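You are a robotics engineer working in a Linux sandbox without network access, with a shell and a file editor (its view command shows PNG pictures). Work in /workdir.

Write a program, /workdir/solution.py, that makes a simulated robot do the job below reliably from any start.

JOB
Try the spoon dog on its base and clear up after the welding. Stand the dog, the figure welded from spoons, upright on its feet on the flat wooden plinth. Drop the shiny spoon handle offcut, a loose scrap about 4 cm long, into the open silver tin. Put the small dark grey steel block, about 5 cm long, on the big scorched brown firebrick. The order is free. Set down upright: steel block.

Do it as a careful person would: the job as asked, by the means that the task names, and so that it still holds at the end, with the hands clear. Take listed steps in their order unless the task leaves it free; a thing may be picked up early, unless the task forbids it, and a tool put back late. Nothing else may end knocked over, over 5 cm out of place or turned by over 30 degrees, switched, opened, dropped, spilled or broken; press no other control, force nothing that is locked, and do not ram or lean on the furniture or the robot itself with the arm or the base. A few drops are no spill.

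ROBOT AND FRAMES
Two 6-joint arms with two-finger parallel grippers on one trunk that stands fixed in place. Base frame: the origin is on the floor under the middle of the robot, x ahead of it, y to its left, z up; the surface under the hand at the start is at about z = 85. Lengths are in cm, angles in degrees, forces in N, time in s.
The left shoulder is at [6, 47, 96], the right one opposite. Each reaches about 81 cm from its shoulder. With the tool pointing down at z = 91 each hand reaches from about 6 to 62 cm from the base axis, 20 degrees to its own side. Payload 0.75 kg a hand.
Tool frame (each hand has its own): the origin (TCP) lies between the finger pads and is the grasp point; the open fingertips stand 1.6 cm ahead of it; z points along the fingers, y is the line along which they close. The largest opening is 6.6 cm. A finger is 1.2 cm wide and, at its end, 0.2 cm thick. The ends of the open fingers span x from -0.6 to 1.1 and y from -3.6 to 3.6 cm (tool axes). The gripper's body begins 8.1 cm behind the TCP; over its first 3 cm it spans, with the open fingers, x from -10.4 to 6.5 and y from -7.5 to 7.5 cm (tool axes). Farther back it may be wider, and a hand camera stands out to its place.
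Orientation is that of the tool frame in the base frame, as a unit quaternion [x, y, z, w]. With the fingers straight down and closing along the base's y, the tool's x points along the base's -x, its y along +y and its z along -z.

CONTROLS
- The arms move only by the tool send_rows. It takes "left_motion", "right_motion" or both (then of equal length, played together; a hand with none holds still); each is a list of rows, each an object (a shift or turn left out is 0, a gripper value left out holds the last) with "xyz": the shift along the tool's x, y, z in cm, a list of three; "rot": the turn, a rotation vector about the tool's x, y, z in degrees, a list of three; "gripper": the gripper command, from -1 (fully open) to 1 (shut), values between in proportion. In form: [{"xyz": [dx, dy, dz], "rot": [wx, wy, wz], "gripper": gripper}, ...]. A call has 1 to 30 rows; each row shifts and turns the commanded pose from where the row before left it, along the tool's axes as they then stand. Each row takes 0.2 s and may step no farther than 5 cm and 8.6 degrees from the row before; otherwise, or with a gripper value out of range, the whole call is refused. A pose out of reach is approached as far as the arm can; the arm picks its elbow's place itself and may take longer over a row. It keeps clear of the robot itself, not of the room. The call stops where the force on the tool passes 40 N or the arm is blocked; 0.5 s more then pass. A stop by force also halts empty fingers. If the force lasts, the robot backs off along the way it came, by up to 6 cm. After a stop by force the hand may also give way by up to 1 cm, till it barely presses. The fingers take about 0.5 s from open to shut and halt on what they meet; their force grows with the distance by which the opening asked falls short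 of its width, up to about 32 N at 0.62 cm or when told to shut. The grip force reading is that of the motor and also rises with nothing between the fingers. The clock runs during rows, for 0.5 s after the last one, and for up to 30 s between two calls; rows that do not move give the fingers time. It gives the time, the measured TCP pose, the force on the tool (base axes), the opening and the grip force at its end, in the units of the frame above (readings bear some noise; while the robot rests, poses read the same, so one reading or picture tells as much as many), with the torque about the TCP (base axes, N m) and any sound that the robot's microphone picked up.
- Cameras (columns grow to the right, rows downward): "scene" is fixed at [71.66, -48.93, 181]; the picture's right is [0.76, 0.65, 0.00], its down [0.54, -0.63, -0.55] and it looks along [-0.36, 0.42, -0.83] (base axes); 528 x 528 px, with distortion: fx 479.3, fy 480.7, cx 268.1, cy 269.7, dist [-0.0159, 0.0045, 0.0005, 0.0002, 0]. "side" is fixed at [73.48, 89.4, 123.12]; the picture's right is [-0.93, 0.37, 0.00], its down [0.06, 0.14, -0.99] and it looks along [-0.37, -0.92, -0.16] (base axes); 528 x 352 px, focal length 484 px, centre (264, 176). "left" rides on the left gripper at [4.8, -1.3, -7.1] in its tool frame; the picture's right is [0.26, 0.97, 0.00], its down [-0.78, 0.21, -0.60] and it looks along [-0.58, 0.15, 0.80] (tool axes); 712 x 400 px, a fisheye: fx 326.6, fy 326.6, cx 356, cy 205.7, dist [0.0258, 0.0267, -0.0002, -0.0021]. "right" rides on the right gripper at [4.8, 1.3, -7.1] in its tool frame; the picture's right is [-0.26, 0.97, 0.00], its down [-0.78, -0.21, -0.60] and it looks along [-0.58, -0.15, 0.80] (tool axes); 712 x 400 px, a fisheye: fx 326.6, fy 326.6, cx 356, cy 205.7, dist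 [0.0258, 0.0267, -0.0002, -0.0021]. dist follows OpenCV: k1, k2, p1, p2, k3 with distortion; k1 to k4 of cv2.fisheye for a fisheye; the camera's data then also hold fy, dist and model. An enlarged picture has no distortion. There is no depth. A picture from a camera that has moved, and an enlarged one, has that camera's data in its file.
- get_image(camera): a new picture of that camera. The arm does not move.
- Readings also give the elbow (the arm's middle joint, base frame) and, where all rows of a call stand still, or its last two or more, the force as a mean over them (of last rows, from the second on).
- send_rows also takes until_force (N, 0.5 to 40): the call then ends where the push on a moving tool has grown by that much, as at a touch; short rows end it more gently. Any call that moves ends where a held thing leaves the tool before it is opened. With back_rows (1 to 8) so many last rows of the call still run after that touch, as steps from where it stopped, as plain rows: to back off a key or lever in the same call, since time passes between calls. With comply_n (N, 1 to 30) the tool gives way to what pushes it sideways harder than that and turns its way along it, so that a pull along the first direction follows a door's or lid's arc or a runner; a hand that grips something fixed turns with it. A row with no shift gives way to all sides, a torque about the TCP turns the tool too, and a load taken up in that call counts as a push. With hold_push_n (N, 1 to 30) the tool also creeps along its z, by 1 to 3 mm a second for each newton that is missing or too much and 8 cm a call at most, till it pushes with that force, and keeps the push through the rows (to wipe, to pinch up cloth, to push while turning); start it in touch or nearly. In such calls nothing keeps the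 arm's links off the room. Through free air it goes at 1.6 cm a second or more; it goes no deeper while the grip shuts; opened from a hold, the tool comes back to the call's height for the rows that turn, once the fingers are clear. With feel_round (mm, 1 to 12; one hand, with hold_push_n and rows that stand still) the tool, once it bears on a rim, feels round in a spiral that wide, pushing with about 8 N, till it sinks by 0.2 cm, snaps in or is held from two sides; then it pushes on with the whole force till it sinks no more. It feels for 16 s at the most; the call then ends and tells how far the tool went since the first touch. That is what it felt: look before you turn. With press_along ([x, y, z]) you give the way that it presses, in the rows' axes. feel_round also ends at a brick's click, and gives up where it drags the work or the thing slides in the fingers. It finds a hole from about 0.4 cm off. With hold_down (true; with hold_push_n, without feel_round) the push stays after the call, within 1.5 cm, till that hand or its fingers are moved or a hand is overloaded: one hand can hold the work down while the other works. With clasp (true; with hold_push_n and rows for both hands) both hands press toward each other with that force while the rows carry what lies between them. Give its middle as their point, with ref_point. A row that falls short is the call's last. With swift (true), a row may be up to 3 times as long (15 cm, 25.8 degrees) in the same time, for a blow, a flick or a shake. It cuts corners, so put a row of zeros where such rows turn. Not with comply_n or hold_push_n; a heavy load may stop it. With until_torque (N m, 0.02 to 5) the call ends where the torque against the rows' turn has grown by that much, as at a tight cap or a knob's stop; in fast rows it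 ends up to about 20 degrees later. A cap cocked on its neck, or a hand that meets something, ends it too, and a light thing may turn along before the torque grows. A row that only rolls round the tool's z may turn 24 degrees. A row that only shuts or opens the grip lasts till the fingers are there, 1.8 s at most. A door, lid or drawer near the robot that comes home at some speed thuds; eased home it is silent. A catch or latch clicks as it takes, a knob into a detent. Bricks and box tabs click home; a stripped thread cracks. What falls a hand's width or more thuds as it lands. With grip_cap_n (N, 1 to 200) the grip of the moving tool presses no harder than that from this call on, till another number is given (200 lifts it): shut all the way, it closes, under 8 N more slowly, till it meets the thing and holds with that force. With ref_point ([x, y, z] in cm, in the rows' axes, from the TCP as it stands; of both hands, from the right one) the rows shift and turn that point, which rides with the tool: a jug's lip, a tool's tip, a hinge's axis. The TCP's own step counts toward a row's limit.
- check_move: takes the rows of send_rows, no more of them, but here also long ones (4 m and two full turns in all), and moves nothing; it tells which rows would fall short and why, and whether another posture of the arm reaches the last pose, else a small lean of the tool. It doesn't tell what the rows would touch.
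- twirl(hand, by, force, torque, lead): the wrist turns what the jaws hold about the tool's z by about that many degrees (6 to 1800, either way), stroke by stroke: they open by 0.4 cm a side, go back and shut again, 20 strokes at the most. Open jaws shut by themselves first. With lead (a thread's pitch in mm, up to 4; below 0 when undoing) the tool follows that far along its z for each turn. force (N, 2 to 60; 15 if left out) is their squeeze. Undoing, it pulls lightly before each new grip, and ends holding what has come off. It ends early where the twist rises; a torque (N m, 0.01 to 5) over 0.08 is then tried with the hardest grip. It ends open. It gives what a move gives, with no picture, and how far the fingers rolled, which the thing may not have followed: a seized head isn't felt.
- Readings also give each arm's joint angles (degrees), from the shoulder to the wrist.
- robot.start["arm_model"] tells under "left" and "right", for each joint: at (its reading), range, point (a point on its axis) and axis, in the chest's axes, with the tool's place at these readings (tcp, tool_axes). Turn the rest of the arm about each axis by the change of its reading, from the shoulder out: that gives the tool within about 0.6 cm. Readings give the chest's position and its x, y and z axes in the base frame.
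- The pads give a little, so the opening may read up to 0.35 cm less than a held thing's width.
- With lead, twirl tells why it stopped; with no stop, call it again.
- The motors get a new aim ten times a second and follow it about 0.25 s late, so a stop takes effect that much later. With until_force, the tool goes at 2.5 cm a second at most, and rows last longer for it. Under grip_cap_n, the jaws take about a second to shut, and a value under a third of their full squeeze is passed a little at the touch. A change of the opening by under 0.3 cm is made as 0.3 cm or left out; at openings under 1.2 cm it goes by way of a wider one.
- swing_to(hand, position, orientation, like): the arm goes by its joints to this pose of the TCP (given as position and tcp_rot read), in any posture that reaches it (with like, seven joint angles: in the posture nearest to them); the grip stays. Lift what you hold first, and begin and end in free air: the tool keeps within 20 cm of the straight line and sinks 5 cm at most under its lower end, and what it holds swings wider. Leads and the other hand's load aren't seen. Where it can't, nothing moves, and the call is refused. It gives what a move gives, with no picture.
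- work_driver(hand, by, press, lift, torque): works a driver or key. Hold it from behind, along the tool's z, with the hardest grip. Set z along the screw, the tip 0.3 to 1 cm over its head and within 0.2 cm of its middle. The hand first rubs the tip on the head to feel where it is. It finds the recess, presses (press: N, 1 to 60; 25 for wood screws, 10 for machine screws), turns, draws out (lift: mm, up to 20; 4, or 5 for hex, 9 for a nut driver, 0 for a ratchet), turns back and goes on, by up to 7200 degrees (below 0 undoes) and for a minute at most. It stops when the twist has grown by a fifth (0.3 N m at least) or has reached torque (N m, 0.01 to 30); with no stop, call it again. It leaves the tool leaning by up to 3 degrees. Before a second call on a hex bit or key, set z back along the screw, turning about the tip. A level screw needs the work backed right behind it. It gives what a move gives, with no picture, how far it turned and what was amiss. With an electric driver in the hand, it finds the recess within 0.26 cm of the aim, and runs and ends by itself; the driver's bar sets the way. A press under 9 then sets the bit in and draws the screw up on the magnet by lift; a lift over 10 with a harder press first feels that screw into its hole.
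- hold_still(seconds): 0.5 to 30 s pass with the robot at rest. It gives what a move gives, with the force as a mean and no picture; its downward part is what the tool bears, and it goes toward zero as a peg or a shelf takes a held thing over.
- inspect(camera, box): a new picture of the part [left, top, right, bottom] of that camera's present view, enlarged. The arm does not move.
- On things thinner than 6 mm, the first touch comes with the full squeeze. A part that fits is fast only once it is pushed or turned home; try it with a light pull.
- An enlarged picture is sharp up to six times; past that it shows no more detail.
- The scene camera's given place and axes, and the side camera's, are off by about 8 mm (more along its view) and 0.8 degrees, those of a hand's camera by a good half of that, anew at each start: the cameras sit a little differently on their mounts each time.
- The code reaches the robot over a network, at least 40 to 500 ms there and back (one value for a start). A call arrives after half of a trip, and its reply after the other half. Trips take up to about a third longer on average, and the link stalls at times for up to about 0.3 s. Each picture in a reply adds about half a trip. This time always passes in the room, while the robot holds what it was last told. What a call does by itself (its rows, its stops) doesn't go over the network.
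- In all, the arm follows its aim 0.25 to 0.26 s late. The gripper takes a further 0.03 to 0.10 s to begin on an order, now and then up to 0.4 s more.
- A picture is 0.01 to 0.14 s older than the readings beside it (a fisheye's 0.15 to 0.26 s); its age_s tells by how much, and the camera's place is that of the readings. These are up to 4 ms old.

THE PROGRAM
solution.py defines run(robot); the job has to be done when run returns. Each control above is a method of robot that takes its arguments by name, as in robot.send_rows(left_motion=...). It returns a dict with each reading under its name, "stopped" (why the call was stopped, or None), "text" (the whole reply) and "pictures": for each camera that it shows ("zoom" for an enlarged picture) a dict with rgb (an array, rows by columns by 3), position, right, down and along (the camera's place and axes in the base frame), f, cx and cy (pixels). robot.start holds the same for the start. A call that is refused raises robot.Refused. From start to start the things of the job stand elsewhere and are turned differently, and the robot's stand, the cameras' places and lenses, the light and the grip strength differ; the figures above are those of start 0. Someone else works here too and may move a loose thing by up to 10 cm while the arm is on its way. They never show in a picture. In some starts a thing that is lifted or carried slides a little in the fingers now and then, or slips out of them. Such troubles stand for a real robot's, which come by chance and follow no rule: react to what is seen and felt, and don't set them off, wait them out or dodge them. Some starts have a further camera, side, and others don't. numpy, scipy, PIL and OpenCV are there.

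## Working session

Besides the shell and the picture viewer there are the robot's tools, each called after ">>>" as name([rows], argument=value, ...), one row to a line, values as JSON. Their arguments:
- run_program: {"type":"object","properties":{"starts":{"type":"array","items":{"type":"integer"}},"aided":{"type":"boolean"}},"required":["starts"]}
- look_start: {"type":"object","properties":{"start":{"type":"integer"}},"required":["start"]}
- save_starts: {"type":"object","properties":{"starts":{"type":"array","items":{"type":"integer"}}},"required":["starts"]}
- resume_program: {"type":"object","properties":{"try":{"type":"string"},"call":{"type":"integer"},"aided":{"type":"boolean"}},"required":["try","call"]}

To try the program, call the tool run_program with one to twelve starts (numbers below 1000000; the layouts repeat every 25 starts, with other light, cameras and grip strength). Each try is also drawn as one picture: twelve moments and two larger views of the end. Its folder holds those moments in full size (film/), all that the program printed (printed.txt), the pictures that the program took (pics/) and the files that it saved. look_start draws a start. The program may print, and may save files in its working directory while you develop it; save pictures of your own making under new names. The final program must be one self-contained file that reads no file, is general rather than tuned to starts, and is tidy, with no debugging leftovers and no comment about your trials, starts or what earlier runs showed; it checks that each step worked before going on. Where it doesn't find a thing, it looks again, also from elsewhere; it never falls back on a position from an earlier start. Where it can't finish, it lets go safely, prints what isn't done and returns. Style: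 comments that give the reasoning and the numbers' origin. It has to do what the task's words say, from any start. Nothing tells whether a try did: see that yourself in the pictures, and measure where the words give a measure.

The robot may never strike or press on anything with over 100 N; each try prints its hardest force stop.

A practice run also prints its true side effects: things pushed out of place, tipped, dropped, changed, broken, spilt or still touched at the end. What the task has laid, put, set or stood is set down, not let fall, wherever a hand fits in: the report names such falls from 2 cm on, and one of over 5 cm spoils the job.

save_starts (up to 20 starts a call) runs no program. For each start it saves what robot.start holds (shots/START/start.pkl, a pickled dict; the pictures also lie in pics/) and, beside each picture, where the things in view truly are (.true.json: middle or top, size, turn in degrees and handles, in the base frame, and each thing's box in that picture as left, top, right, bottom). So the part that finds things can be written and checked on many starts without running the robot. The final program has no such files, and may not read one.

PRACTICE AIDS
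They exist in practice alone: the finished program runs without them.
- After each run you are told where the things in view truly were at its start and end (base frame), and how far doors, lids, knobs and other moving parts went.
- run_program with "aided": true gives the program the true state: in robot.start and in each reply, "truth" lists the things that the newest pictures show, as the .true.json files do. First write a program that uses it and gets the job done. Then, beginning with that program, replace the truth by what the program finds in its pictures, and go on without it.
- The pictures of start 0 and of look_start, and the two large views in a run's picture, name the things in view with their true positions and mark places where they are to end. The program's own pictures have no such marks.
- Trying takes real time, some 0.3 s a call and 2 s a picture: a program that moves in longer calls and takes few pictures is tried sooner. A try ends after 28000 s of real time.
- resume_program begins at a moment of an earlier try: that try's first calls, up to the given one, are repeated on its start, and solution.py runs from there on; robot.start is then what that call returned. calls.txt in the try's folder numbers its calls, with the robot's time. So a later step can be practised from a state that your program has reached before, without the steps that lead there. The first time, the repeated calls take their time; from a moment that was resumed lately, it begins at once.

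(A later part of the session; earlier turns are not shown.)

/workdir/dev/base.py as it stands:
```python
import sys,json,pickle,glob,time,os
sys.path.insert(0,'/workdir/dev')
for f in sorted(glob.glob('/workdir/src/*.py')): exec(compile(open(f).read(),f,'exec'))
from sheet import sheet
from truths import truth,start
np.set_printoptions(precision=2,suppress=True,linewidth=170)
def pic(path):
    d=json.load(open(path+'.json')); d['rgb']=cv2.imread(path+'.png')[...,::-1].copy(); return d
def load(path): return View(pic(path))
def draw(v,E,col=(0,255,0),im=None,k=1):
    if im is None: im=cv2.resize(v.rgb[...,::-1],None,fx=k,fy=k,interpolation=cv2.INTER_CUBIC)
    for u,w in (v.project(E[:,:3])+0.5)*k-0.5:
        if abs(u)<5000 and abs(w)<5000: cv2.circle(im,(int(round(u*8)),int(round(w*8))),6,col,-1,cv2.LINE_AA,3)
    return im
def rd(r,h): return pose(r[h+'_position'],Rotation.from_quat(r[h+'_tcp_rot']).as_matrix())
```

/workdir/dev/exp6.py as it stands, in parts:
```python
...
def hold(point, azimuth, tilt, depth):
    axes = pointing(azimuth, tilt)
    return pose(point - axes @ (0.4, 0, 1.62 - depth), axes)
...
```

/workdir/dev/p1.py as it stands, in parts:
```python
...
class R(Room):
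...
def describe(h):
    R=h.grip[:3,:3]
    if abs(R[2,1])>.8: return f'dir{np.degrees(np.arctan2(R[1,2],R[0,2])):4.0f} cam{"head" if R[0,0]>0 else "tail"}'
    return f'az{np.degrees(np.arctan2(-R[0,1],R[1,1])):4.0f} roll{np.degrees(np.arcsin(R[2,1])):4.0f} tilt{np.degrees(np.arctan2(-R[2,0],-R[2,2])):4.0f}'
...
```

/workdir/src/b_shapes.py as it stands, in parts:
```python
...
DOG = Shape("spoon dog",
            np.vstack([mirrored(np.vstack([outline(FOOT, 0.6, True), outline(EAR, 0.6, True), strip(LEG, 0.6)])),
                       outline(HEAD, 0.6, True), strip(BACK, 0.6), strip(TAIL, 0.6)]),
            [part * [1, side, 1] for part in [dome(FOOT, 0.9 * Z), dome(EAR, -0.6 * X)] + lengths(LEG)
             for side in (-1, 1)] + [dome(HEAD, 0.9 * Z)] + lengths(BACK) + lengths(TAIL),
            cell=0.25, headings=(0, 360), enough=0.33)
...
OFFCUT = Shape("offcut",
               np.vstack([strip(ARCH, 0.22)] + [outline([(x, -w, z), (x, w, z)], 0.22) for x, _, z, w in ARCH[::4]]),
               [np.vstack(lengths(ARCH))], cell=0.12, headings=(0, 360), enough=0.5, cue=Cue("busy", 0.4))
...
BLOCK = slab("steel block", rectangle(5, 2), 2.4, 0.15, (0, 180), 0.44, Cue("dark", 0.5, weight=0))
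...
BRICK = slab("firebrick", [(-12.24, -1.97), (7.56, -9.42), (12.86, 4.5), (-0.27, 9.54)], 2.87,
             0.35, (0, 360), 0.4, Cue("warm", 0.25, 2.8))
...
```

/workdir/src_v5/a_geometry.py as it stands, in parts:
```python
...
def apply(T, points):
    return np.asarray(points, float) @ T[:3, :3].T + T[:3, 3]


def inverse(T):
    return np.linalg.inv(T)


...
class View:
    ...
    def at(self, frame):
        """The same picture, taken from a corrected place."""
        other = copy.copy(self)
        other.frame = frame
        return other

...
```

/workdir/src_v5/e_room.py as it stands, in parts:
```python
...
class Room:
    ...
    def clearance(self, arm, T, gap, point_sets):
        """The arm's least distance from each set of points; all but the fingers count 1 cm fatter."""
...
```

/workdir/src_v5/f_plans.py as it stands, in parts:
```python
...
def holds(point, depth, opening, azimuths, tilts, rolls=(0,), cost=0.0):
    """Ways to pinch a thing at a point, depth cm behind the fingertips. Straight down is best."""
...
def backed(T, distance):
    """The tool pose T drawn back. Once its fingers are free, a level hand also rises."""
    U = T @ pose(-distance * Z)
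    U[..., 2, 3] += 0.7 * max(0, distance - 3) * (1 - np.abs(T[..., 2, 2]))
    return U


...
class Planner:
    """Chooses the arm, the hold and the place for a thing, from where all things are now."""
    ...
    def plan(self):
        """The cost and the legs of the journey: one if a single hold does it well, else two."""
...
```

View /workdir/view/a.png

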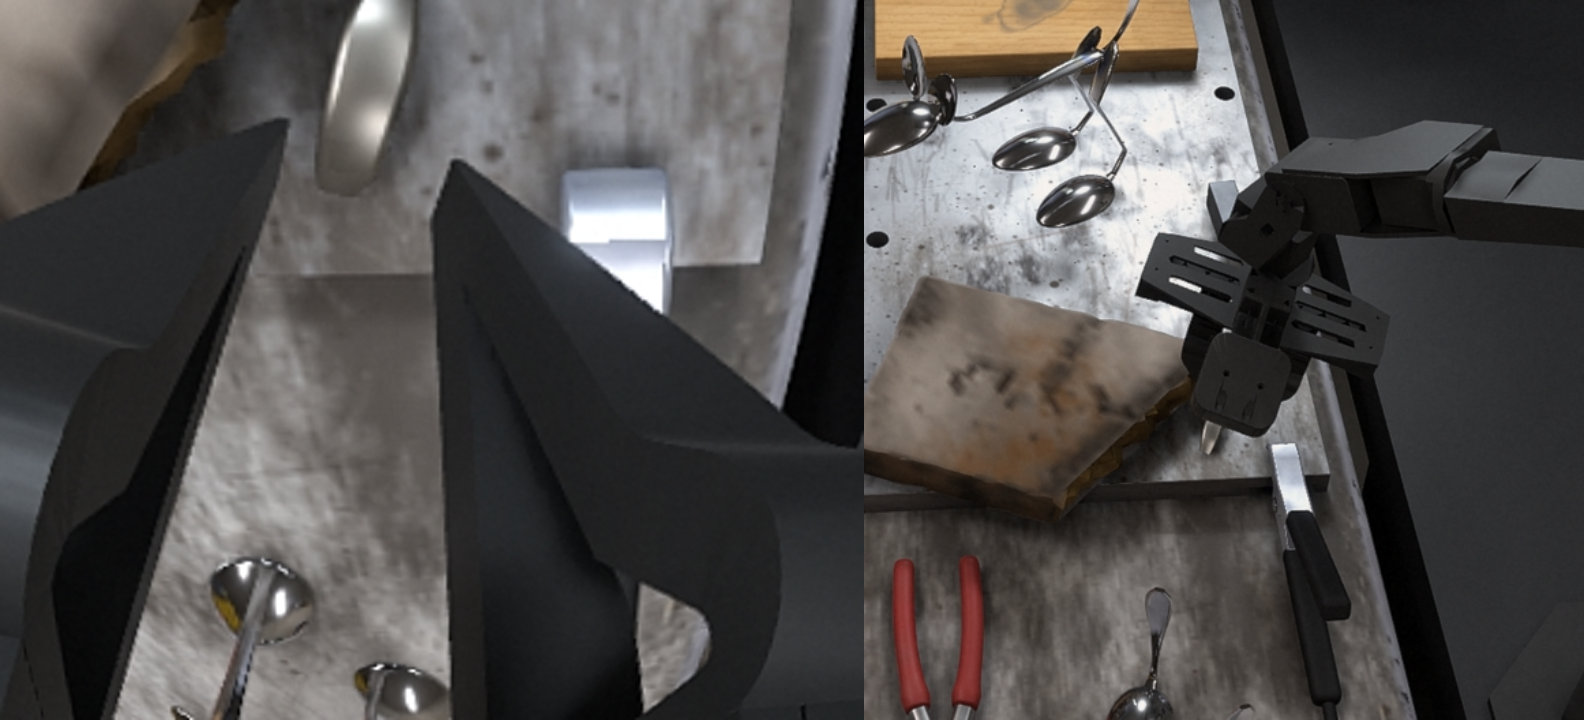

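```bash
cd /workdir && cat dev/p10.py; cat dev/q56.py; sed -n 1,200p src/b_shapes.py
```

```text
# offcut: direct vs relay
from p1 import *
for n in map(int,sys.argv[1:]):
    s=''
    for gone in (1,):
        room=R(n); t0=time.time()
        if gone: room.at.pop(BLOCK); room.at.pop(DOG)
        P=Planner(room,OFFCUT); c,legs=P.plan()
        s+=f'{c:4.1f} '+' + '.join(l.arm.side[0]+describe(l.hold)+f' hc{l.hold.cost:.1f}' for l in legs or [])+f' {time.time()-t0:.0f}s | '
        if legs and len(legs)==1 and c>9:
            here=room.at[OFFCUT]; takes=P.takes(here,product(room.arms,HOLDS[OFFCUT])); c,legs=P.relay(here,takes[:24])
            s+=f'RELAY {c:4.1f} '+' + '.join(l.arm.side[0]+describe(l.hold)+f' hc{l.hold.cost:.1f}' for l in legs or [])+f' {time.time()-t0:.0f}s | '
    print(f'{n:2}',s,flush=True)
import glob,re
for f in sorted(glob.glob('/workdir/runs/0*/out.txt')):
    n=f.split('/')[-2]
    if int(n[:3])<25 or int(n[:3]) in (28,29,33,34,35,36,37,40,41,42): continue
    L=open(f).read().split('\n'); cur=None; out=[]
    for l in L:
        if 'PLAN' in l:
            cur=None
            if 'PLAN offcut' in l: cur=[re.sub(r' cost.*?(last|RELAY).*',r' \1',l.split('offcut')[1])]; out.append(cur)
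        elif cur is not None:
            m=re.search(r'shut gap ([\d.]+) ([\d.]+)',l)
            if m: cur.append(f'shut {m.group(1)} {m.group(2)}N')
            m=re.search(r'travel .* gap ([\d.]+)',l)
            if m and len(cur)>1 and not any('open' in c for c in cur): cur.append('gap '+m.group(1))
            if 'in fingers' in l and not any('open' in c for c in cur): cur.append(l.split('in fingers')[1].split('[')[0]+(l.split('chg')[1].split('|')[0] if 'chg' in l else ''))
            if ' open ' in l and len(cur)>1 and cur[-1]!='open': cur.append('open')
    for c in out: print(n,' '.join(c))


# -------------------------------------------------------------------- shapes
# Shapes and sizes were measured in enlarged pictures; where a thing stands is always
# looked up anew. A shape's frame has its origin under its middle, x along its length.
# An edge is a row of nine numbers: a point, its direction, and a face's normal (the
# edge shows where that face does; zero for an edge that shows from everywhere).

BENCH, PLATE_TOP = 85.0, 87.0  # the welding plate is 2 cm thick


def outline(corners, step, closed=False, facing=(0, 0, 0)):
    """Edges about step apart along a chain of points."""
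    P = np.asarray(corners, float)
    P = np.vstack([P, P[:1]]) if closed else P
    run = np.r_[0, np.cumsum(np.linalg.norm(np.diff(P, axis=0), axis=1))]
    count = max(1, int(round(run[-1] / step)))
    at = (np.arange(count) + 0.5) * run[-1] / count
    i = np.searchsorted(run, at) - 1
    along = unit(P[i + 1] - P[i])
    return np.hstack([P[i] + along * (at - run[i])[:, None], along, np.tile(facing, (count, 1))])


def oval(heel, tip, across, egg=0.0):
    """The rim of a spoon's bowl, which narrows toward the tip; with egg = 0 an ellipse."""
    heel, tip, a = np.array(heel), np.array(tip), np.linspace(0, 2 * np.pi, 72, endpoint=False)
    width = np.sin(a) * (1 - egg * np.cos(a))
    return (heel + tip) / 2 + np.outer(np.cos(a), tip - heel) / 2 + np.outer(width, across)


def ring(x, y, z, radius):
    return oval((x - radius, y, z), (x + radius, y, z), (0, radius, 0))


def strip(nodes, step):
    """Both edges of a flat handle given by nodes (x, y, z, half width along y)."""
    nodes = np.array(nodes, float)
    return np.vstack([outline(nodes[:, :3] + side * nodes[:, 3:] * Y, step) for side in (-1, 1)])


def mirrored(edges):
    return np.vstack([edges, edges * np.tile([1, -1, 1], edges.shape[1] // 3)])


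def rectangle(length, width):
    return np.array([(-1, -1), (1, -1), (1, 1), (-1, 1)]) * [length / 2, width / 2]


def prism(corners, height, step):
    """The edges of a slab with these corners (anticlockwise)."""
    foot = np.c_[corners, np.zeros(len(corners))]
    edges = []
    for a, b in zip(foot, np.roll(foot, -1, 0)):
        out = unit(np.cross(b - a, Z))
        edges += [outline([a + height * Z, b + height * Z], step), outline([a, b], step, facing=out)]
        edges += [outline([c, c + height * Z], 2 * step, facing=out) for c in (a, b)]
    return np.vstack(edges)


def depth_in(corners, points):
    """How far inside the corners' convex hull the points lie, seen from above."""
    hull = cv2.convexHull(np.asarray(corners)[:, :2].astype(np.float32))[:, 0]
    inward = unit(np.roll(hull, -1, 0) - hull)[:, ::-1] * [-1, 1]
    return (np.asarray(points)[..., :2] @ inward.T - (hull * inward).sum(1)).min(-1)


def filled(corners, z, step):
    """Points all over a convex polygon."""
    P = np.asarray(corners, float)[:, :2]
    grid = np.stack(np.meshgrid(*[np.arange(a + step / 2, b, step) for a, b in zip(P.min(0), P.max(0))]), -1)
    inner = grid.reshape(-1, 2)[depth_in(P, grid.reshape(-1, 2)) > 0]
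    return np.c_[inner, np.full(len(inner), z)]


def border(corners, z, margin, step):
    """Points round a polygon, margin outside it (inside it for a negative margin)."""
    edges = outline(np.c_[corners, np.full(len(corners), z)], step, closed=True)
    return edges[:, :3] + margin * np.cross(edges[:, 3:6], Z)


def carried(T, edges):
    """The edges of a shape that has the pose T."""
    return np.hstack([apply(T, edges[:, :3]), edges[:, 3:6] @ T[:3, :3].T, edges[:, 6:] @ T[:3, :3].T])


# A way to lie: the thing's pose in the level frame of its look. Hooked, it hangs in a bolt hole.
Rest = namedtuple("Rest", "frame look hooked", defaults=[False])
# A quality in which a thing differs from what is round it, by how much, from which height
# up, and what that counts in a score beside the edges' 1.
Cue = namedtuple("Cue", "quality contrast lowest weight", defaults=[0, 0.7])


class Shape:
    """What a thing looks like and what room it takes.

    parts: convex sets of points that together make up the thing.
    cell: the grid of the search. headings: the range in which to seek.
    enough: the score from which a match is believed, between those of true and false matches.
    """

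    def __init__(self, name, edges, parts, cell, headings, enough, cue=None):
        self.name, self.edges, self.parts = name, edges, parts
        self.cell, self.headings, self.enough, self.cue = cell, headings, enough, cue
        self.rests = [Rest(np.eye(4), self)]
        corners = np.vstack(parts)
        self.soles = corners[corners[:, 2] < 0.25]
        self.radius, self.height = np.hypot(*corners[:, :2].T).max(), corners[:, 2].max()
        self.footprint = cv2.convexHull(corners[:, :2].astype(np.float32))[:, 0].astype(float)
        self.body = np.vstack([edges[:, :3]] + [filled(p, p[:, 2].max(), 1.0) for p in parts])
        self.middle, self.small = self.body.mean(0), self.radius < 4
        outermost = corners[ConvexHull(corners, qhull_options="QJ").vertices]  # thinned out, for speed
        self.outermost = outermost[np.unique(np.round(outermost / (self.radius / 6)), axis=0, return_index=True)[1]]
        # Any long edge in the room matches one side of a small thing, but it runs on past the ends.
        length, width = self.footprint.max(0)
        self.beyond = [outline([(end * (length + 0.5), y, z), (end * (length + 2.5), y, z)], 0.3)
                       for end in (-1, 1) for y in np.linspace(-width, width, 5) for z in (0, self.height)
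                       if self.small]

    def may_lie(self, down, look=None, sunk=0.0):
        """Add the rest in which this direction of the thing points down, sunk so deep into a hole."""
        down = unit(np.array(down, float))
        axes = turn(unit(np.cross(down, -Z)), np.degrees(np.arccos(-down[2])))
        corners = np.vstack(self.parts) @ axes.T
        level = corners[:, 2].min() + sunk

        def shown(points):  # one sees some 4 mm down into a hole
            return points[(points[:, :3] @ axes.T)[:, 2] > level - 0.4]

        corners = shown(np.vstack(self.parts)) @ axes.T
        frame = pose(-np.r_[(corners.min(0) + corners.max(0))[:2] / 2, level], axes)
        parts = [apply(frame, shown(part)).clip((-np.inf, -np.inf, 0)) for part in self.parts]
        look = look or Shape(self.name, carried(frame, shown(self.edges)), parts, self.cell, self.headings,
                             self.enough, None if sunk else self.cue)  # a hole's rim would spoil the cue
        self.rests.append(Rest(frame, look, sunk > 0))

    def rest(self, T, flat=False):
        """The rest that is nearest to the pose T; with flat, of those that need no hole."""
        return max(self.rests, key=lambda rest: rest.frame[2, :3] @ T[2, :3] - 2 * (flat and rest.hooked))

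    def resting(self, T, floor):
        """The pose under T in which the thing would lie on a floor at this height."""
        frame = self.rest(T, flat=True).frame
        level = T @ inverse(frame)
        return pose(np.r_[level[:2, 3], floor], turn(Z, heading(level))) @ frame


def slab(name, corners, height, cell, headings, enough, cue):
    solid = np.vstack([np.c_[corners, np.full(len(corners), z)] for z in (0, height)])
    shape = Shape(name, prism(corners, height, 2.5 * cell), [solid], cell, headings, enough, cue)
    shape.body = np.vstack([shape.body, border(corners, height, 0, 0.3)])  # so close that no finger's edge fits between
    return shape


def dome(rim, bulge):
    """A spoon's bowl, as a part."""
    return np.vstack([rim[::4], (rim[::4] + rim.mean(0)) / 2 + bulge])


def lengths(nodes):
    """The straight lengths of a handle, as parts."""
    ends = [np.array([(x, y - w, z), (x, y + w, z)]) for x, y, z, w in nodes]
    return [np.vstack(pair) for pair in zip(ends, ends[1:])]


# The dog stands on the rims of two spoon bowls; head and ears are three more.
FOOT = oval((-8.6, 3.0, 0), (-1.79, 3.22, 0), (0.27, 2.04, 0), 0.16)
HEAD = oval((4.89, 0, 11.74), (12.13, 0, 11.14), (0, 2.13, 0), 0.17)
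EAR = oval((5.83, 1.28, 12.35), (5.21, 2.53, 16.75), (0.07, 1.36, -0.38), 0.23)
LEG = [(-8.76, 2.65, 0.44, 0.28), (-10.12, 2.41, 2.31, 0.15), (-7.37, 1.61, 7.96, 0.67),
       (-8.76, 1.17, 10.72, 0.81), (-9.39, 1.01, 12.04, 0.42)]
BACK = [(-8.75, 0, 10.59, 0.38), (-7.67, 0, 10.58, 0.67), (-3.07, 0, 10.11, 0.42),
        (2.46, 0, 9.43, 0.24), (3.74, 0, 10.23, 0.29), (4.76, 0, 11.77, 0.28)]
TAIL = [(-9.62, 0, 10.71, 0.13), (-10.96, 0, 12.46, 0.2), (-11.69, 0, 14.43, 0.49),
        (-11.93, 0, 16.63, 0.84), (-12.04, 0, 18.24, 0.54)]
DOG = Shape("spoon dog",
            np.vstack([mirrored(np.vstack([outline(FOOT, 0.6, True), outline(EAR, 0.6, True), strip(LEG, 0.6)])),
                       outline(HEAD, 0.6, True), strip(BACK, 0.6), strip(TAIL, 0.6)]),
            [part * [1, side, 1] for part in [dome(FOOT, 0.9 * Z), dome(EAR, -0.6 * X)] + lengths(LEG)
             for side in (-1, 1)] + [dome(HEAD, 0.9 * Z)] + lengths(BACK) + lengths(TAIL),
            cell=0.25, headings=(0, 360), enough=0.33)

# The offcut is an arch on its two ends. It glints all over, with plain metal round it.
ARCH = [(-2.18, 0, 0.03, 0.24), (-1.3, 0, 0.66, 0.53), (-0.3, 0, 0.99, 0.57), (1, 0, 0.68, 0.5), (2.1, 0, 0.2, 0.34)]
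OFFCUT = Shape("offcut",
               np.vstack([strip(ARCH, 0.22)] + [outline([(x, -w, z), (x, w, z)], 0.22) for x, _, z, w in ARCH[::4]]),
               [np.vstack(lengths(ARCH))], cell=0.12, headings=(0, 360), enough=0.5, cue=Cue("busy", 0.4))

# Darkness leads to the block but does not prove it: its top shines, and behind the plate all is dark.
BLOCK = slab("steel block", rectangle(5, 2), 2.4, 0.15, (0, 180), 0.44, Cue("dark", 0.5, weight=0))
PLINTH = slab("plinth", rectangle(26, 13), 2.5, 0.35, (0, 180), 0.72, Cue("warm", 0.8))
BRICK = slab("firebrick", [(-12.24, -1.97), (7.56, -9.42), (12.86, 4.5), (-0.27, 9.54)], 2.87,
             0.35, (0, 360), 0.4, Cue("warm", 0.25, 2.8))
# Its broken side has jags that stand 3.5 mm proud of that outline.
BRICK.body = np.vstack([BRICK.body, outline([(-0.51, 9.79, 2.87), (-12.48, -1.72, 2.87)], 0.3)[:, :3]])

# How things lie after a fall: the faces of their hulls that are stable under their weight.
for way_down in ((0.62, 0, -0.78), (-0.1, 0.98, 0.17), (-0.1, -0.98, 0.17)):  # on its nose or a side
    DOG.may_lie(way_down)
for way_down in ((0.23, 0, 0.97), (0, 0.98, -0.2)):  # upside down or on edge
    OFFCUT.may_lie(way_down)
```

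```bash
cd /workdir && cat dev/p1.py; python3 dev/q56.py | cut -c1-190 | tail -90
```

```text
from base import *
class A(Arm):
    def __init__(s,side):
        s.side,s.sign=side,1 if side=='left' else -1; s.shoulder=s.foot=np.array([6.,47*s.sign,96]); s.bias=np.zeros(6); s.measured=[]; s.gap=6.6; s.home=s.read=pose((24,47*s.sign,114),DOWN)
class R(Room):
    def __init__(s,n):
        tr=truth(n); tr=tr if isinstance(tr,dict) else {t['name']:t for t in tr}
        s.upset=None; s.arms=[A('left'),A('right')]; d=np.array(tr['spoon dog']['centre'][:2])
        s.bench=Bench(pose(np.r_[d-(4.85,3.05),87]))
        P=lambda n,z,dy:pose(np.r_[tr[n]['centre'][:2],z],turn(Z,tr[n]['yaw']+dy))
        s.at={DOG:P('spoon dog',87,180),PLINTH:P('wooden plinth',87,0),TIN:P('quench tin',85,0),BLOCK:P('steel block',87,90),
              BRICK:pose(np.r_[d+(-1.7,19.05),87]),OFFCUT:pose(np.r_[d+(-13.15,21.75),87],turn(Z,68))}
def describe(h):
    R=h.grip[:3,:3]
    if abs(R[2,1])>.8: return f'dir{np.degrees(np.arctan2(R[1,2],R[0,2])):4.0f} cam{"head" if R[0,0]>0 else "tail"}'
    return f'az{np.degrees(np.arctan2(-R[0,1],R[1,1])):4.0f} roll{np.degrees(np.arcsin(R[2,1])):4.0f} tilt{np.degrees(np.arctan2(-R[2,0],-R[2,2])):4.0f}'
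if __name__=='__main__':
  for n in map(int,sys.argv[1:]):
    room=R(n)
    for shape in [eval(x) for x in os.environ.get("S","OFFCUT,BLOCK,DOG").split(",")]:
        for k in range(3):
            t0=time.time(); pl=Planner(room,shape)
            try: leg=pl.leg()
            except Trouble as e: print(n,e,round(time.time()-t0,1)); break
            O=leg.target@inverse(leg.hold.grip)
            rel=inverse(room.at[BASES[shape]])@O
            print(f'{n:2} {shape.name[-6:]:6} {leg.arm.side:5}',describe(leg.hold),f'cost {pl.debug:.1f}','->' if leg.last else 'RELAY',(rel if leg.last else O)[:3,3].round(1),round(heading(rel if leg.last else O)),leg.arm.posture(leg.target)[3:].round(),f'{time.time()-t0:.1f}s')
            room.at[shape]=O
            if leg.last: break
        if shape is OFFCUT: room.at.pop(OFFCUT)
025_start11  left az180 roll0 tilt-15 last shut 1.01 33.2N gap 1.01  0.4  [ 0.06 -0.14  0.25] [ 1.1 -0.8 -0.2]  open
025_start14  left az180 roll0 tilt-15 last shut 0.99 32.9N gap 0.99  0.44  [-0.27  0.16  0.13] [ 0.5  1.6 -0.7]  open
025_start17  right az-0 roll-9 tilt15 last shut 1.01 32.4N gap 1.01  0.38  [ 0.06 -0.19 -0.09] [0.2 0.8 0. ]  open
025_start2  left az-0 roll-9 tilt-0 last
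025_start2  left az-0 roll-9 tilt-0 last shut 0.98 32.9N gap 0.98  0.47  [-0.01  0.    0.23] [-0.2  0.3 -0.2]  open
025_start21  right az-0 roll-9 tilt15 last shut 1.02 33.1N gap 1.02  0.42  [-0.02 -0.23  0.24] [0.5 1.1 0.9]  open
025_start3  right az-0 roll-9 tilt15 last shut 1.04 22.4N gap 1.04  0.41  [-0.34 -0.36 -0.22] [ 0.3  0.2 -1.1]  open
025_start6  left az-0 roll-9 tilt-0 last shut 1.02 28.2N gap 1.02  0.57  [ 0.29  0.19 -0.14] [0.3 1.3 0.8]  open
025_start9  left az180 roll0 tilt-15 last shut 0.99 25.3N gap 0.99  0.67  [-0.04 -0.21 -0.05] [-0.   0.8  2.8]  open
026_start104  left az-0 roll-9 tilt-0 last shut 0.95 32.9N gap 0.95  0.13 NONE | true  open
026_start105  left az-0 roll-9 tilt-0 last shut 1.02 33.0N gap 1.02  0.37  [-0.01  0.13  0.1 ] [ 0.2  1.7 -0.4]  open
026_start110  left az180 roll0 tilt-15 last shut 1.01 22.9N gap 1.01  0.6  [-0.02 -0.22  0.15] [ 1.3 -0.8  0.6]  open
026_start112  right az-0 roll-9 tilt15 last shut 0.96 32.8N gap 0.96  0.46  [-0.68 -0.06 -0.2 ] [ 1.1 -6.4 -2.1]  open
026_start113  right az12 roll-9 tilt15 last
026_start113  right az-0 roll-9 tilt15 last shut 1.01 21.4N gap 1.01  0.35 NONE | true  gap 1.01  0.41  [ 1.07 -0.03 -0.02] [ -0.  -11.1   3.5]  open
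026_start115  left az180 roll0 tilt-15 last shut 1.01 30.7N gap 1.01  0.59  [-0.35  0.35  0.  ] [-0.1  0.7  0.8]  open
026_start116  right az-0 roll-9 tilt15 last shut 0.97 32.5N gap 0.97  0.46  [ 0.2  -0.2   0.05] [ 0.4 -0.4 -1.9]  open
026_start118  left az-0 roll-9 tilt-0 last shut 0.98 23.2N gap 0.98  0.56  [ 0.04 -0.11  0.22] [-0.8  1.3 -0.8]  open
026_start119  right az-12 roll-9 tilt30 last shut 1.02 29.9N gap 1.02  0.37  [0.55 0.17 0.64] [ 0.4  5.5 -0.7]  gap 1.02  0.34 NONE | true  open
026_start120  left az-0 roll-9 tilt-0 last shut 1.03 21.2N gap 1.03  0.19 NONE | true  open
026_start122  left az-0 roll-9 tilt-0 last shut 1.01 33.0N gap 1.01  0.37  [ 0.09  0.12 -0.04] [ 0.2 -0.4 -0.5]  open
026_start123  left az180 roll0 tilt-15 last shut 1.02 32.6N gap 1.02  0.52  [ 0.11 -0.04  0.02] [-0.1  0.3  0.8]  open
027_start101  left az-0 roll-9 tilt-0 last shut 1.01 31.5N gap 1.01  0.48  [0.24 0.07 0.04] [-0.3  1.1 -0.2]  open
027_start103  right az-0 roll-9 tilt15 last shut 0.94 33.1N gap 0.94  0.5  [-0.16 -0.21 -0.01] [ 0.3 -1.4 -1.6]  open
027_start108  left az-0 roll-9 tilt-0 last shut 1.02 29.3N gap 1.02  0.38  [-0.24 -0.06  0.  ] [ 0.2 -7.   0.4]  open
027_start112  right az-0 roll-9 tilt15 last shut 1.01 32.4N gap 1.01  0.35 NONE | true  open
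027_start119  right az-12 roll-9 tilt30 last shut 0.92 30.7N gap 0.92  0.39  [ 0.88 -0.02  0.59] [-0.7  3.5 -2.4]  gap 0.92  0.49  [-0.03  0.12  0.06] [-1.7 -1.2 -0.8]  open
027_start124  left az-0 roll-9 tilt-0 last shut 1.01 32.1N gap 1.01  0.3 NONE | true  open
030_start202  left az-0 roll-9 tilt-0 last shut 1.03 21.2N gap 1.03  0.4  [-0.01  0.37 -0.14] [-0.2  0.4  0.2]  open
030_start203  right az180 roll-9 tilt15 last shut 1.02 33.1N gap 1.02  0.27 NONE | true  open
030_start204  left az-0 roll-9 tilt-0 last shut 0.99 33.0N gap 1.03  0.53  [-0.06  0.48 -0.13] [0.2 0.5 0.1]  open
030_start206  left az-0 roll-9 tilt-0 last shut 0.96 32.3N gap 0.96  0.62  [0.28 0.11 0.04] [0.2 1.1 0.2]  open
030_start209  left az-0 roll9 tilt15 last
030_start209  left az180 roll0 tilt-0 last shut 1.02 23.3N gap 1.02  0.42  [ 0.45 -0.44  1.34] [-0.2 41.9 -0.1]  open
030_start210  left az180 roll0 tilt-15 last shut 0.99 30.1N gap 1.01  0.46  [ 0.03 -0.07 -0.1 ] [ 2.1 -1.1  2.2]  open
030_start211  left az-0 roll-9 tilt-0 last shut 1.02 27.9N gap 1.02  0.35 NONE | true  open
030_start214  left az-0 roll9 tilt15 last shut 1.03 26.9N gap 1.03  0.34 NONE | true  open
031_start210  left az180 roll0 tilt-15 last shut 0.99 29.9N gap 0.99  0.48  [-0.28  0.38 -0.  ] [ 0.7 -1.2  0.3]  open
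031_start211  left az-0 roll9 tilt15 last shut 1.02 28.4N gap 1.02  0.34 NONE | true  open
031_start215  left az-0 roll-9 tilt-0 last shut 1.01 33.5N gap 1.01  0.46  [ 0.29  0.06 -0.09] [-0.4 -0.4  1.3]  open
031_start217  right az-0 roll-9 tilt15 last shut 0.99 27.7N gap 0.96  0.47  [0.22 0.2  0.25] [-0.3 -0.1 -0.9]  open
031_start218  left az180 roll-9 tilt-0 last
031_start218  left az-0 roll0 tilt-0 last shut 0.99 24.4N gap 1.01  0.34 NONE | true  open
031_start219  right az-0 roll-9 tilt15 last shut 1.01 32.9N gap 1.01  0.42  [ 0.42 -0.37  0.19] [ 0.5 -0.4 -1.7]  gap 1.01  0.47  [-0.   -0.01  0.02] [ 0.4 -0.1 -0.6]  open
031_start221  right az-0 roll-9 tilt15 last shut 0.97 29.1N gap 0.96  0.39  [0.43 0.1  0.54] [ 0.1  6.5 -1. ]  gap 0.96  0.4  [-0.22  0.07  0.22] [-0.1 -1.1 -0.9]  open
031_start222  left az-0 roll-9 tilt-0 last shut 1.0 30.9N gap 1.0  0.28 NONE | true  open
038_start225  right az180 roll-15 tilt15 last shut 1.0 22.0N gap 1.02  0.39  [ 0.22  0.47 -0.03] [-1.1 -1.9 -0.9]  open
038_start233  left az180 roll9 tilt15 last shut 0.99 19.9N gap 0.99  0.2 NONE | true  open
038_start234  left az180 roll-9 tilt-0 last shut 1.02 25.9N gap 1.02  0.62  [ 0.09 -0.05  0.96] [-0.3 27.1 -2.5]  open
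038_start237  right az-0 roll-9 tilt15 last shut 1.01 25.9N gap 1.01  0.42  [-0.   -0.44  0.1 ] [-0.5  0.4 -1.9]  open
038_start241  right az-0 roll-15 tilt15 last shut 0.95 24.7N gap 0.95  0.46  [-0.38 -0.3   0.29] [-0.9 -0.6 -0.7]  open
038_start243  left az-0 roll-15 tilt-0 last shut 0.97 32.7N gap 0.14  0.27 NONE | true  open
038_start244  right az12 roll-15 tilt15 last
038_start244  right dir64 camhead dip35 last shut 0.2 32.7N gap 0.2  0.45  [ 0.16 -0.14 -0.87] [ 0.6 -5.5  1.8]  gap 0.2  0.46  [-0.33  0.04 -0.07] [ 0.5 -1.3  1.3]  open
038_start248  left az-0 roll-9 tilt-15 last
038_start248  left az-0 roll-9 tilt-0 last shut 0.95 32.8N gap 0.95  0.47  [-0.09  0.25  0.2 ] [-0.5 -2.4 -0.6]  open
039_start226  left az180 roll9 tilt15 last shut 0.96 25.0N gap 0.96  0.34 NONE | true  open
039_start227  left az180 roll9 tilt15 last shut 0.98 33.3N gap 0.94  0.38  [-0.48 -0.09 -0.11] [ 0.4 -0.3  0.9]  open
039_start228  right az-168 roll-15 tilt15 last shut 1.0 33.2N gap 1.0  0.18 NONE | true  open
039_start229  left az-0 roll9 tilt15 last shut 1.01 23.4N gap 1.01  0.29 NONE | true  open
039_start230  right az180 roll0 tilt-0 RELAY
039_start230  right az180 roll-9 tilt15 RELAY
039_start230  right az180 roll-9 tilt-15 RELAY
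039_start230  right az180 roll-9 tilt30 RELAY
039_start244  right az12 roll-15 tilt15 last
039_start244  right az-0 roll0 tilt15 last
039_start244  left az-0 roll-9 tilt-15 RELAY shut 0.94 33.2N gap 0.94  0.66  [-0.18  0.12 -0.09] [-0.3 -0.9 -0.5]  open
039_start244  right az-0 roll0 tilt-0 last shut 0.97 33.2N gap 0.97  0.34 NONE | true  gap 0.97  0.24 NONE | true  open
043_start226  left az-0 roll-15 tilt-0 last shut 0.99 25.1N gap 0.99  0.55  [ 0.   -0.12 -0.03] [-0.8  0.6  1.8]  open
043_start230  left az-0 roll-15 tilt-0 last shut 0.98 32.8N gap 0.92  0.14 NONE | true  open
043_start231  left az-0 roll-9 tilt-15 last shut 0.99 33.2N gap 0.99  0.53  [-0.67 -0.06  0.68] [ -2.1 -25.3   1.3]  open
043_start236  left az180 roll-9 tilt-0 last shut 0.98 33.6N gap 0.98  0.67  [ 0.08 -0.27 -0.04] [ 0.3  0.3 -0.1]  open
043_start244  right az180 roll-30 tilt30 last shut 0.08 32.4N open
043_start244  right az-155 roll-15 tilt15 last
043_start244  right dir105 camhead dip11 last shut 0.2 32.6N gap 0.2  0.15 NONE | true  gap 0.2  0.16 NONE | true  open
044_start232  left az-0 roll-9 tilt-0 last shut 0.99 22.9N gap 0.99  0.55  [-0.21  0.12  0.04] [-1.2  0.8  0.3]  open
044_start235  left az180 roll9 tilt15 last shut 0.96 29.3N gap 0.96  0.39  [-0.39  0.11  0.13] [-0.1 -1.3  1.6]  open
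044_start238  right az180 roll-15 tilt15 last shut 0.98 33.2N gap 0.98  0.38  [0.35 0.1  0.02] [ 0.1  2.2 -3.6]  open
044_start239  left az-0 roll-15 tilt-0 last shut 0.95 33.2N gap 0.95  0.47  [-0.06  0.37 -0.34] [-1.2 -0.5 -0.6]  open
044_start240  left az-0 roll-9 tilt-0 last shut 0.95 32.6N gap 0.95  0.44  [-0.52 -0.02  0.63] [ 0.4 44.3  3. ]  open
044_start244  left az180 roll-15 tilt-0 RELAY shut 0.16 33.7N gap 0.12  0.18 NONE | true  open
044_start244  right az180 roll0 tilt-0 last shut 0.2 32.9N gap 0.2  0.12 NONE | true  open
```

```bash
cd /workdir/dev && cat > q57.py <<'EOF'
from p1 import *
room=R(0); T=room.at[OFFCUT]; arm=room.arms[0]
print('brick side y',apply(inverse(T),room.at[BRICK][:3,3]))
obs=(apply(room.at[BRICK],BRICK.body),)*1
P=apply(inverse(T),obs[0]); P=P[np.abs(P[:,0])<4]; print('nearest brick top edge in offcut frame', P[np.argsort(np.abs(P[:,1]))[:200:25]])
for pt in ((-0.2,0,0.85),(0.5,0,0.75),(-0.9,0,0.72)):
  for az in (0,180,-12,12,168,192):
    for tilt in (-15,0,15):
        s=f'{pt} az{az:4} tilt{tilt:4}: '
        for roll,sh,op in ((0,0,2.2),(9,0,2.2),(9,.15,2.2),(9,.2,2.2),(12,0,2.2),(15,0,2.2)):
            best=[]
            for sg in (1,-1):
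                h=holds(np.add(pt,(0,sh,0)),0.55,op,(az,),(tilt,),(sg*roll,))[0]
                G=T@h.grip
                c=np.min([room.clearance(arm,backed(G,d),op,(apply(T,OFFCUT.body),obs[0])) for d in (0,1.5,3)],0)
                best.append(c)
            c=max(best,key=lambda c:c[1]); s+=f' r{roll}s{sh}: own {c[0]:.2f} br {c[1]:5.2f} |'
        if tilt==0 or az in(0,180): print(s)
EOF
python3 q57.py
```

```text
brick side y [  1.79 -11.63   0.  ]
nearest brick top edge in offcut frame [[ -3.8   -1.01   2.87]
 [ -1.83  -2.27   0.  ]
 [ -3.64  -3.32   2.87]
 [  3.37  -4.22   2.87]
 [ -1.59  -5.72   2.87]
 [  3.99  -8.86   2.87]
 [ -3.43 -11.86   2.87]
 [ -3.23 -15.01   2.87]]
(-0.2, 0, 0.85) az   0 tilt -15:  r0s0: own 0.58 br  0.12 | r9s0: own 0.54 br  0.40 | r9s0.15: own 0.43 br  0.54 | r9s0.2: own 0.38 br  0.59 | r12s0: own 0.52 br  0.53 | r15s0: own 0.49 br  0.61 |
(-0.2, 0, 0.85) az   0 tilt   0:  r0s0: own 0.60 br -0.15 | r9s0: own 0.57 br  0.19 | r9s0.15: own 0.42 br  0.29 | r9s0.2: own 0.37 br  0.34 | r12s0: own 0.58 br  0.29 | r15s0: own 0.55 br  0.41 |
(-0.2, 0, 0.85) az   0 tilt  15:  r0s0: own 0.60 br -0.35 | r9s0: own 0.57 br -0.03 | r9s0.15: own 0.43 br  0.08 | r9s0.2: own 0.38 br  0.12 | r12s0: own 0.55 br  0.06 | r15s0: own 0.53 br  0.18 |
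(-0.2, 0, 0.85) az 180 tilt -15:  r0s0: own 0.60 br -0.49 | r9s0: own 0.57 br -0.19 | r9s0.15: own 0.43 br -0.07 | r9s0.2: own 0.38 br -0.02 | r12s0: own 0.55 br -0.09 | r15s0: own 0.53 br  0.03 |
(-0.2, 0, 0.85) az 180 tilt   0:  r0s0: own 0.60 br -0.26 | r9s0: own 0.57 br  0.10 | r9s0.15: own 0.42 br  0.17 | r9s0.2: own 0.37 br  0.22 | r12s0: own 0.58 br  0.16 | r15s0: own 0.55 br  0.29 |
(-0.2, 0, 0.85) az 180 tilt  15:  r0s0: own 0.58 br  0.03 | r9s0: own 0.54 br  0.34 | r9s0.15: own 0.43 br  0.45 | r9s0.2: own 0.38 br  0.50 | r12s0: own 0.52 br  0.44 | r15s0: own 0.49 br  0.56 |
(-0.2, 0, 0.85) az -12 tilt   0:  r0s0: own 0.40 br -0.09 | r9s0: own 0.40 br  0.26 | r9s0.15: own 0.29 br  0.35 | r9s0.2: own 0.27 br  0.39 | r12s0: own 0.38 br  0.35 | r15s0: own 0.37 br  0.47 |
(-0.2, 0, 0.85) az  12 tilt   0:  r0s0: own 0.40 br -0.03 | r9s0: own 0.41 br  0.22 | r9s0.15: own 0.31 br  0.36 | r9s0.2: own 0.26 br  0.40 | r12s0: own 0.39 br  0.36 | r15s0: own 0.37 br  0.43 |
(-0.2, 0, 0.85) az 168 tilt   0:  r0s0: own 0.41 br -0.16 | r9s0: own 0.43 br  0.20 | r9s0.15: own 0.28 br  0.28 | r9s0.2: own 0.24 br  0.33 | r12s0: own 0.43 br  0.30 | r15s0: own 0.41 br  0.41 |
(-0.2, 0, 0.85) az 192 tilt   0:  r0s0: own 0.41 br -0.19 | r9s0: own 0.40 br  0.05 | r9s0.15: own 0.31 br  0.19 | r9s0.2: own 0.26 br  0.24 | r12s0: own 0.39 br  0.19 | r15s0: own 0.37 br  0.31 |
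(0.5, 0, 0.75) az   0 tilt -15:  r0s0: own 0.58 br  0.27 | r9s0: own 0.56 br  0.65 | r9s0.15: own 0.41 br  0.78 | r9s0.2: own 0.36 br  0.78 | r12s0: own 0.56 br  0.77 | r15s0: own 0.54 br  0.82 |
(0.5, 0, 0.75) az   0 tilt   0:  r0s0: own 0.61 br  0.04 | r9s0: own 0.57 br  0.39 | r9s0.15: own 0.42 br  0.53 | r9s0.2: own 0.37 br  0.58 | r12s0: own 0.58 br  0.53 | r15s0: own 0.57 br  0.66 |
(0.5, 0, 0.75) az   0 tilt  15:  r0s0: own 0.52 br -0.17 | r9s0: own 0.59 br  0.15 | r9s0.15: own 0.45 br  0.30 | r9s0.2: own 0.40 br  0.35 | r12s0: own 0.55 br  0.29 | r15s0: own 0.51 br  0.41 |
(0.5, 0, 0.75) az 180 tilt -15:  r0s0: own 0.52 br -0.36 | r9s0: own 0.59 br  0.01 | r9s0.15: own 0.45 br  0.15 | r9s0.2: own 0.40 br  0.19 | r12s0: own 0.55 br  0.14 | r15s0: own 0.51 br  0.26 |
(0.5, 0, 0.75) az 180 tilt   0:  r0s0: own 0.61 br -0.07 | r9s0: own 0.57 br  0.27 | r9s0.15: own 0.42 br  0.41 | r9s0.2: own 0.37 br  0.46 | r12s0: own 0.58 br  0.41 | r15s0: own 0.57 br  0.54 |
(0.5, 0, 0.75) az 180 tilt  15:  r0s0: own 0.58 br  0.17 | r9s0: own 0.56 br  0.56 | r9s0.15: own 0.41 br  0.71 | r9s0.2: own 0.36 br  0.75 | r12s0: own 0.56 br  0.69 | r15s0: own 0.54 br  0.80 |
(0.5, 0, 0.75) az -12 tilt   0:  r0s0: own 0.40 br  0.06 | r9s0: own 0.38 br  0.47 | r9s0.15: own 0.27 br  0.61 | r9s0.2: own 0.22 br  0.66 | r12s0: own 0.39 br  0.61 | r15s0: own 0.40 br  0.74 |
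(0.5, 0, 0.75) az  12 tilt   0:  r0s0: own 0.40 br  0.13 | r9s0: own 0.42 br  0.43 | r9s0.15: own 0.40 br  0.57 | r9s0.2: own 0.36 br  0.60 | r12s0: own 0.42 br  0.57 | r15s0: own 0.41 br  0.63 |
(0.5, 0, 0.75) az 168 tilt   0:  r0s0: own 0.39 br  0.00 | r9s0: own 0.38 br  0.41 | r9s0.15: own 0.23 br  0.55 | r9s0.2: own 0.21 br  0.59 | r12s0: own 0.39 br  0.55 | r15s0: own 0.40 br  0.68 |
(0.5, 0, 0.75) az 192 tilt   0:  r0s0: own 0.39 br -0.03 | r9s0: own 0.38 br  0.25 | r9s0.15: own 0.40 br  0.39 | r9s0.2: own 0.36 br  0.44 | r12s0: own 0.38 br  0.39 | r15s0: own 0.39 br  0.52 |
(-0.9, 0, 0.72) az   0 tilt -15:  r0s0: own 0.56 br -0.14 | r9s0: own 0.56 br  0.21 | r9s0.15: own 0.44 br  0.29 | r9s0.2: own 0.39 br  0.34 | r12s0: own 0.53 br  0.27 | r15s0: own 0.50 br  0.39 |
(-0.9, 0, 0.72) az   0 tilt   0:  r0s0: own 0.61 br -0.32 | r9s0: own 0.57 br  0.03 | r9s0.15: own 0.42 br  0.05 | r9s0.2: own 0.37 br  0.10 | r12s0: own 0.58 br  0.07 | r15s0: own 0.55 br  0.17 |
(-0.9, 0, 0.72) az   0 tilt  15:  r0s0: own 0.59 br -0.49 | r9s0: own 0.57 br -0.18 | r9s0.15: own 0.42 br -0.15 | r9s0.2: own 0.37 br -0.10 | r12s0: own 0.55 br -0.11 | r15s0: own 0.53 br -0.03 |
(-0.9, 0, 0.72) az 180 tilt -15:  r0s0: own 0.59 br -0.49 | r9s0: own 0.57 br -0.33 | r9s0.15: own 0.42 br -0.29 | r9s0.2: own 0.37 br -0.25 | r12s0: own 0.55 br -0.24 | r15s0: own 0.53 br -0.15 |
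(-0.9, 0, 0.72) az 180 tilt   0:  r0s0: own 0.61 br -0.46 | r9s0: own 0.57 br -0.09 | r9s0.15: own 0.42 br -0.05 | r9s0.2: own 0.37 br -0.02 | r12s0: own 0.58 br -0.00 | r15s0: own 0.55 br  0.06 |
(-0.9, 0, 0.72) az 180 tilt  15:  r0s0: own 0.56 br -0.23 | r9s0: own 0.56 br  0.14 | r9s0.15: own 0.44 br  0.20 | r9s0.2: own 0.39 br  0.25 | r12s0: own 0.53 br  0.20 | r15s0: own 0.50 br  0.30 |
(-0.9, 0, 0.72) az -12 tilt   0:  r0s0: own 0.39 br -0.39 | r9s0: own 0.39 br  0.00 | r9s0.15: own 0.43 br  0.14 | r9s0.2: own 0.38 br  0.18 | r12s0: own 0.39 br  0.14 | r15s0: own 0.38 br  0.27 |
(-0.9, 0, 0.72) az  12 tilt   0:  r0s0: own 0.39 br -0.27 | r9s0: own 0.40 br  0.02 | r9s0.15: own 0.26 br  0.16 | r9s0.2: own 0.21 br  0.20 | r12s0: own 0.41 br  0.16 | r15s0: own 0.41 br  0.22 |
(-0.9, 0, 0.72) az 168 tilt   0:  r0s0: own 0.42 br -0.45 | r9s0: own 0.44 br -0.06 | r9s0.15: own 0.43 br  0.08 | r9s0.2: own 0.38 br  0.11 | r12s0: own 0.43 br  0.08 | r15s0: own 0.43 br  0.20 |
(-0.9, 0, 0.72) az 192 tilt   0:  r0s0: own 0.42 br -0.43 | r9s0: own 0.40 br -0.16 | r9s0.15: own 0.26 br -0.01 | r9s0.2: own 0.24 br  0.03 | r12s0: own 0.41 br -0.02 | r15s0: own 0.41 br  0.11 |
```

```bash
cd /workdir && cat > dev/p11.py <<'EOF'
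# offcut plan per layout, block and dog gone or not
from p1 import *
for n in map(int,sys.argv[1:]):
    s=''
    room=R(n); t0=time.time()
    room.at.pop(BLOCK); room.at.pop(DOG)
    P=Planner(room,OFFCUT); c,legs=P.plan(); T=room.at[OFFCUT]
    l=legs[0]; G=T@l.hold.grip
    cl=np.min([room.clearance(l.arm,backed(G,d),l.hold.opening,(apply(T,OFFCUT.body),apply(room.at[BRICK],BRICK.body))) for d in (0,1.5,3)],0)
    tip=apply(l.hold.grip,(0.4,0,1.07))
    s+=f'{c:4.1f} '+' + '.join(l.arm.side[0]+describe(l.hold)+f' hc{l.hold.cost:.1f}' for l in legs or [])+f' at {tip[:2].round(1)} own {cl[0]:.2f} br {cl[1]:.2f} {time.time()-t0:.0f}s'
    print(f'{n:2}',s,flush=True)
EOF
cd dev && (python3 -u p11.py $(seq 0 12) > /tmp/a0.txt & python3 -u p11.py $(seq 13 24) > /tmp/a1.txt; wait; cat /tmp/a0.txt /tmp/a1.txt)
```

```text
 0 10.4 raz  -0 roll -15 tilt  15 hc1.8 at [0.5 0. ] own 0.51 br 0.41 8s
 1  7.9 laz  -0 roll -15 tilt  -0 hc1.4 at [0.5 0. ] own 0.57 br 0.66 7s
 2  7.3 laz  -0 roll -15 tilt  -0 hc1.4 at [0.5 0. ] own 0.57 br 0.66 5s
 3 10.8 raz  -0 roll -15 tilt  15 hc1.8 at [0.5 0. ] own 0.51 br 0.41 7s
 4  7.9 laz  -0 roll -15 tilt  -0 hc1.4 at [0.5 0. ] own 0.57 br 0.66 6s
 5  7.6 laz  -0 roll -15 tilt  -0 hc1.4 at [0.5 0. ] own 0.57 br 0.66 5s
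 6  7.4 laz  -0 roll -15 tilt  -0 hc1.4 at [0.5 0. ] own 0.57 br 0.66 8s
 7  7.2 laz  -0 roll -15 tilt  -0 hc1.4 at [0.5 0. ] own 0.57 br 0.66 5s
 8 13.5 laz  -0 roll -15 tilt  -0 hc1.4 + raz  -0 roll   0 tilt  -0 hc0.0 at [0.5 0. ] own 0.57 br 0.66 27s
 9  7.5 laz  -0 roll -15 tilt  -0 hc1.4 at [0.5 0. ] own 0.57 br 0.66 8s
10  8.4 laz  -0 roll -15 tilt  -0 hc1.4 at [0.5 0. ] own 0.57 br 0.66 8s
11  7.9 laz  -0 roll -15 tilt  -0 hc1.4 at [0.5 0. ] own 0.57 br 0.66 8s
12 10.2 raz  -0 roll -15 tilt  15 hc1.8 at [0.5 0. ] own 0.51 br 0.41 8s
13 10.3 raz  -0 roll -15 tilt  15 hc1.8 at [0.5 0. ] own 0.51 br 0.41 8s
14  7.8 laz  -0 roll -15 tilt  -0 hc1.4 at [0.5 0. ] own 0.57 br 0.66 6s
15  7.4 laz  -0 roll -15 tilt  -0 hc1.4 at [0.5 0. ] own 0.57 br 0.66 9s
16 10.4 raz  -0 roll -15 tilt  15 hc1.8 at [0.5 0. ] own 0.51 br 0.41 7s
17  9.4 raz  -0 roll -15 tilt  15 hc1.8 at [0.5 0. ] own 0.51 br 0.41 5s
18  7.5 laz  -0 roll -15 tilt  -0 hc1.4 at [0.5 0. ] own 0.57 br 0.66 6s
19 10.5 raz  -0 roll -15 tilt  15 hc1.8 at [0.5 0. ] own 0.51 br 0.41 7s
20  7.6 laz  -0 roll -15 tilt  -0 hc1.4 at [0.5 0. ] own 0.57 br 0.66 5s
21 10.5 raz  -0 roll -15 tilt  15 hc1.8 at [0.5 0. ] own 0.51 br 0.41 7s
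22  8.0 laz  -0 roll -15 tilt  -0 hc1.4 at [0.5 0. ] own 0.57 br 0.66 6s
23  8.0 laz  -0 roll -15 tilt  -0 hc1.4 at [0.5 0. ] own 0.57 br 0.66 9s
24  7.7 laz  -0 roll -15 tilt  -0 hc1.4 at [0.5 0. ] own 0.57 br 0.66 6s
```

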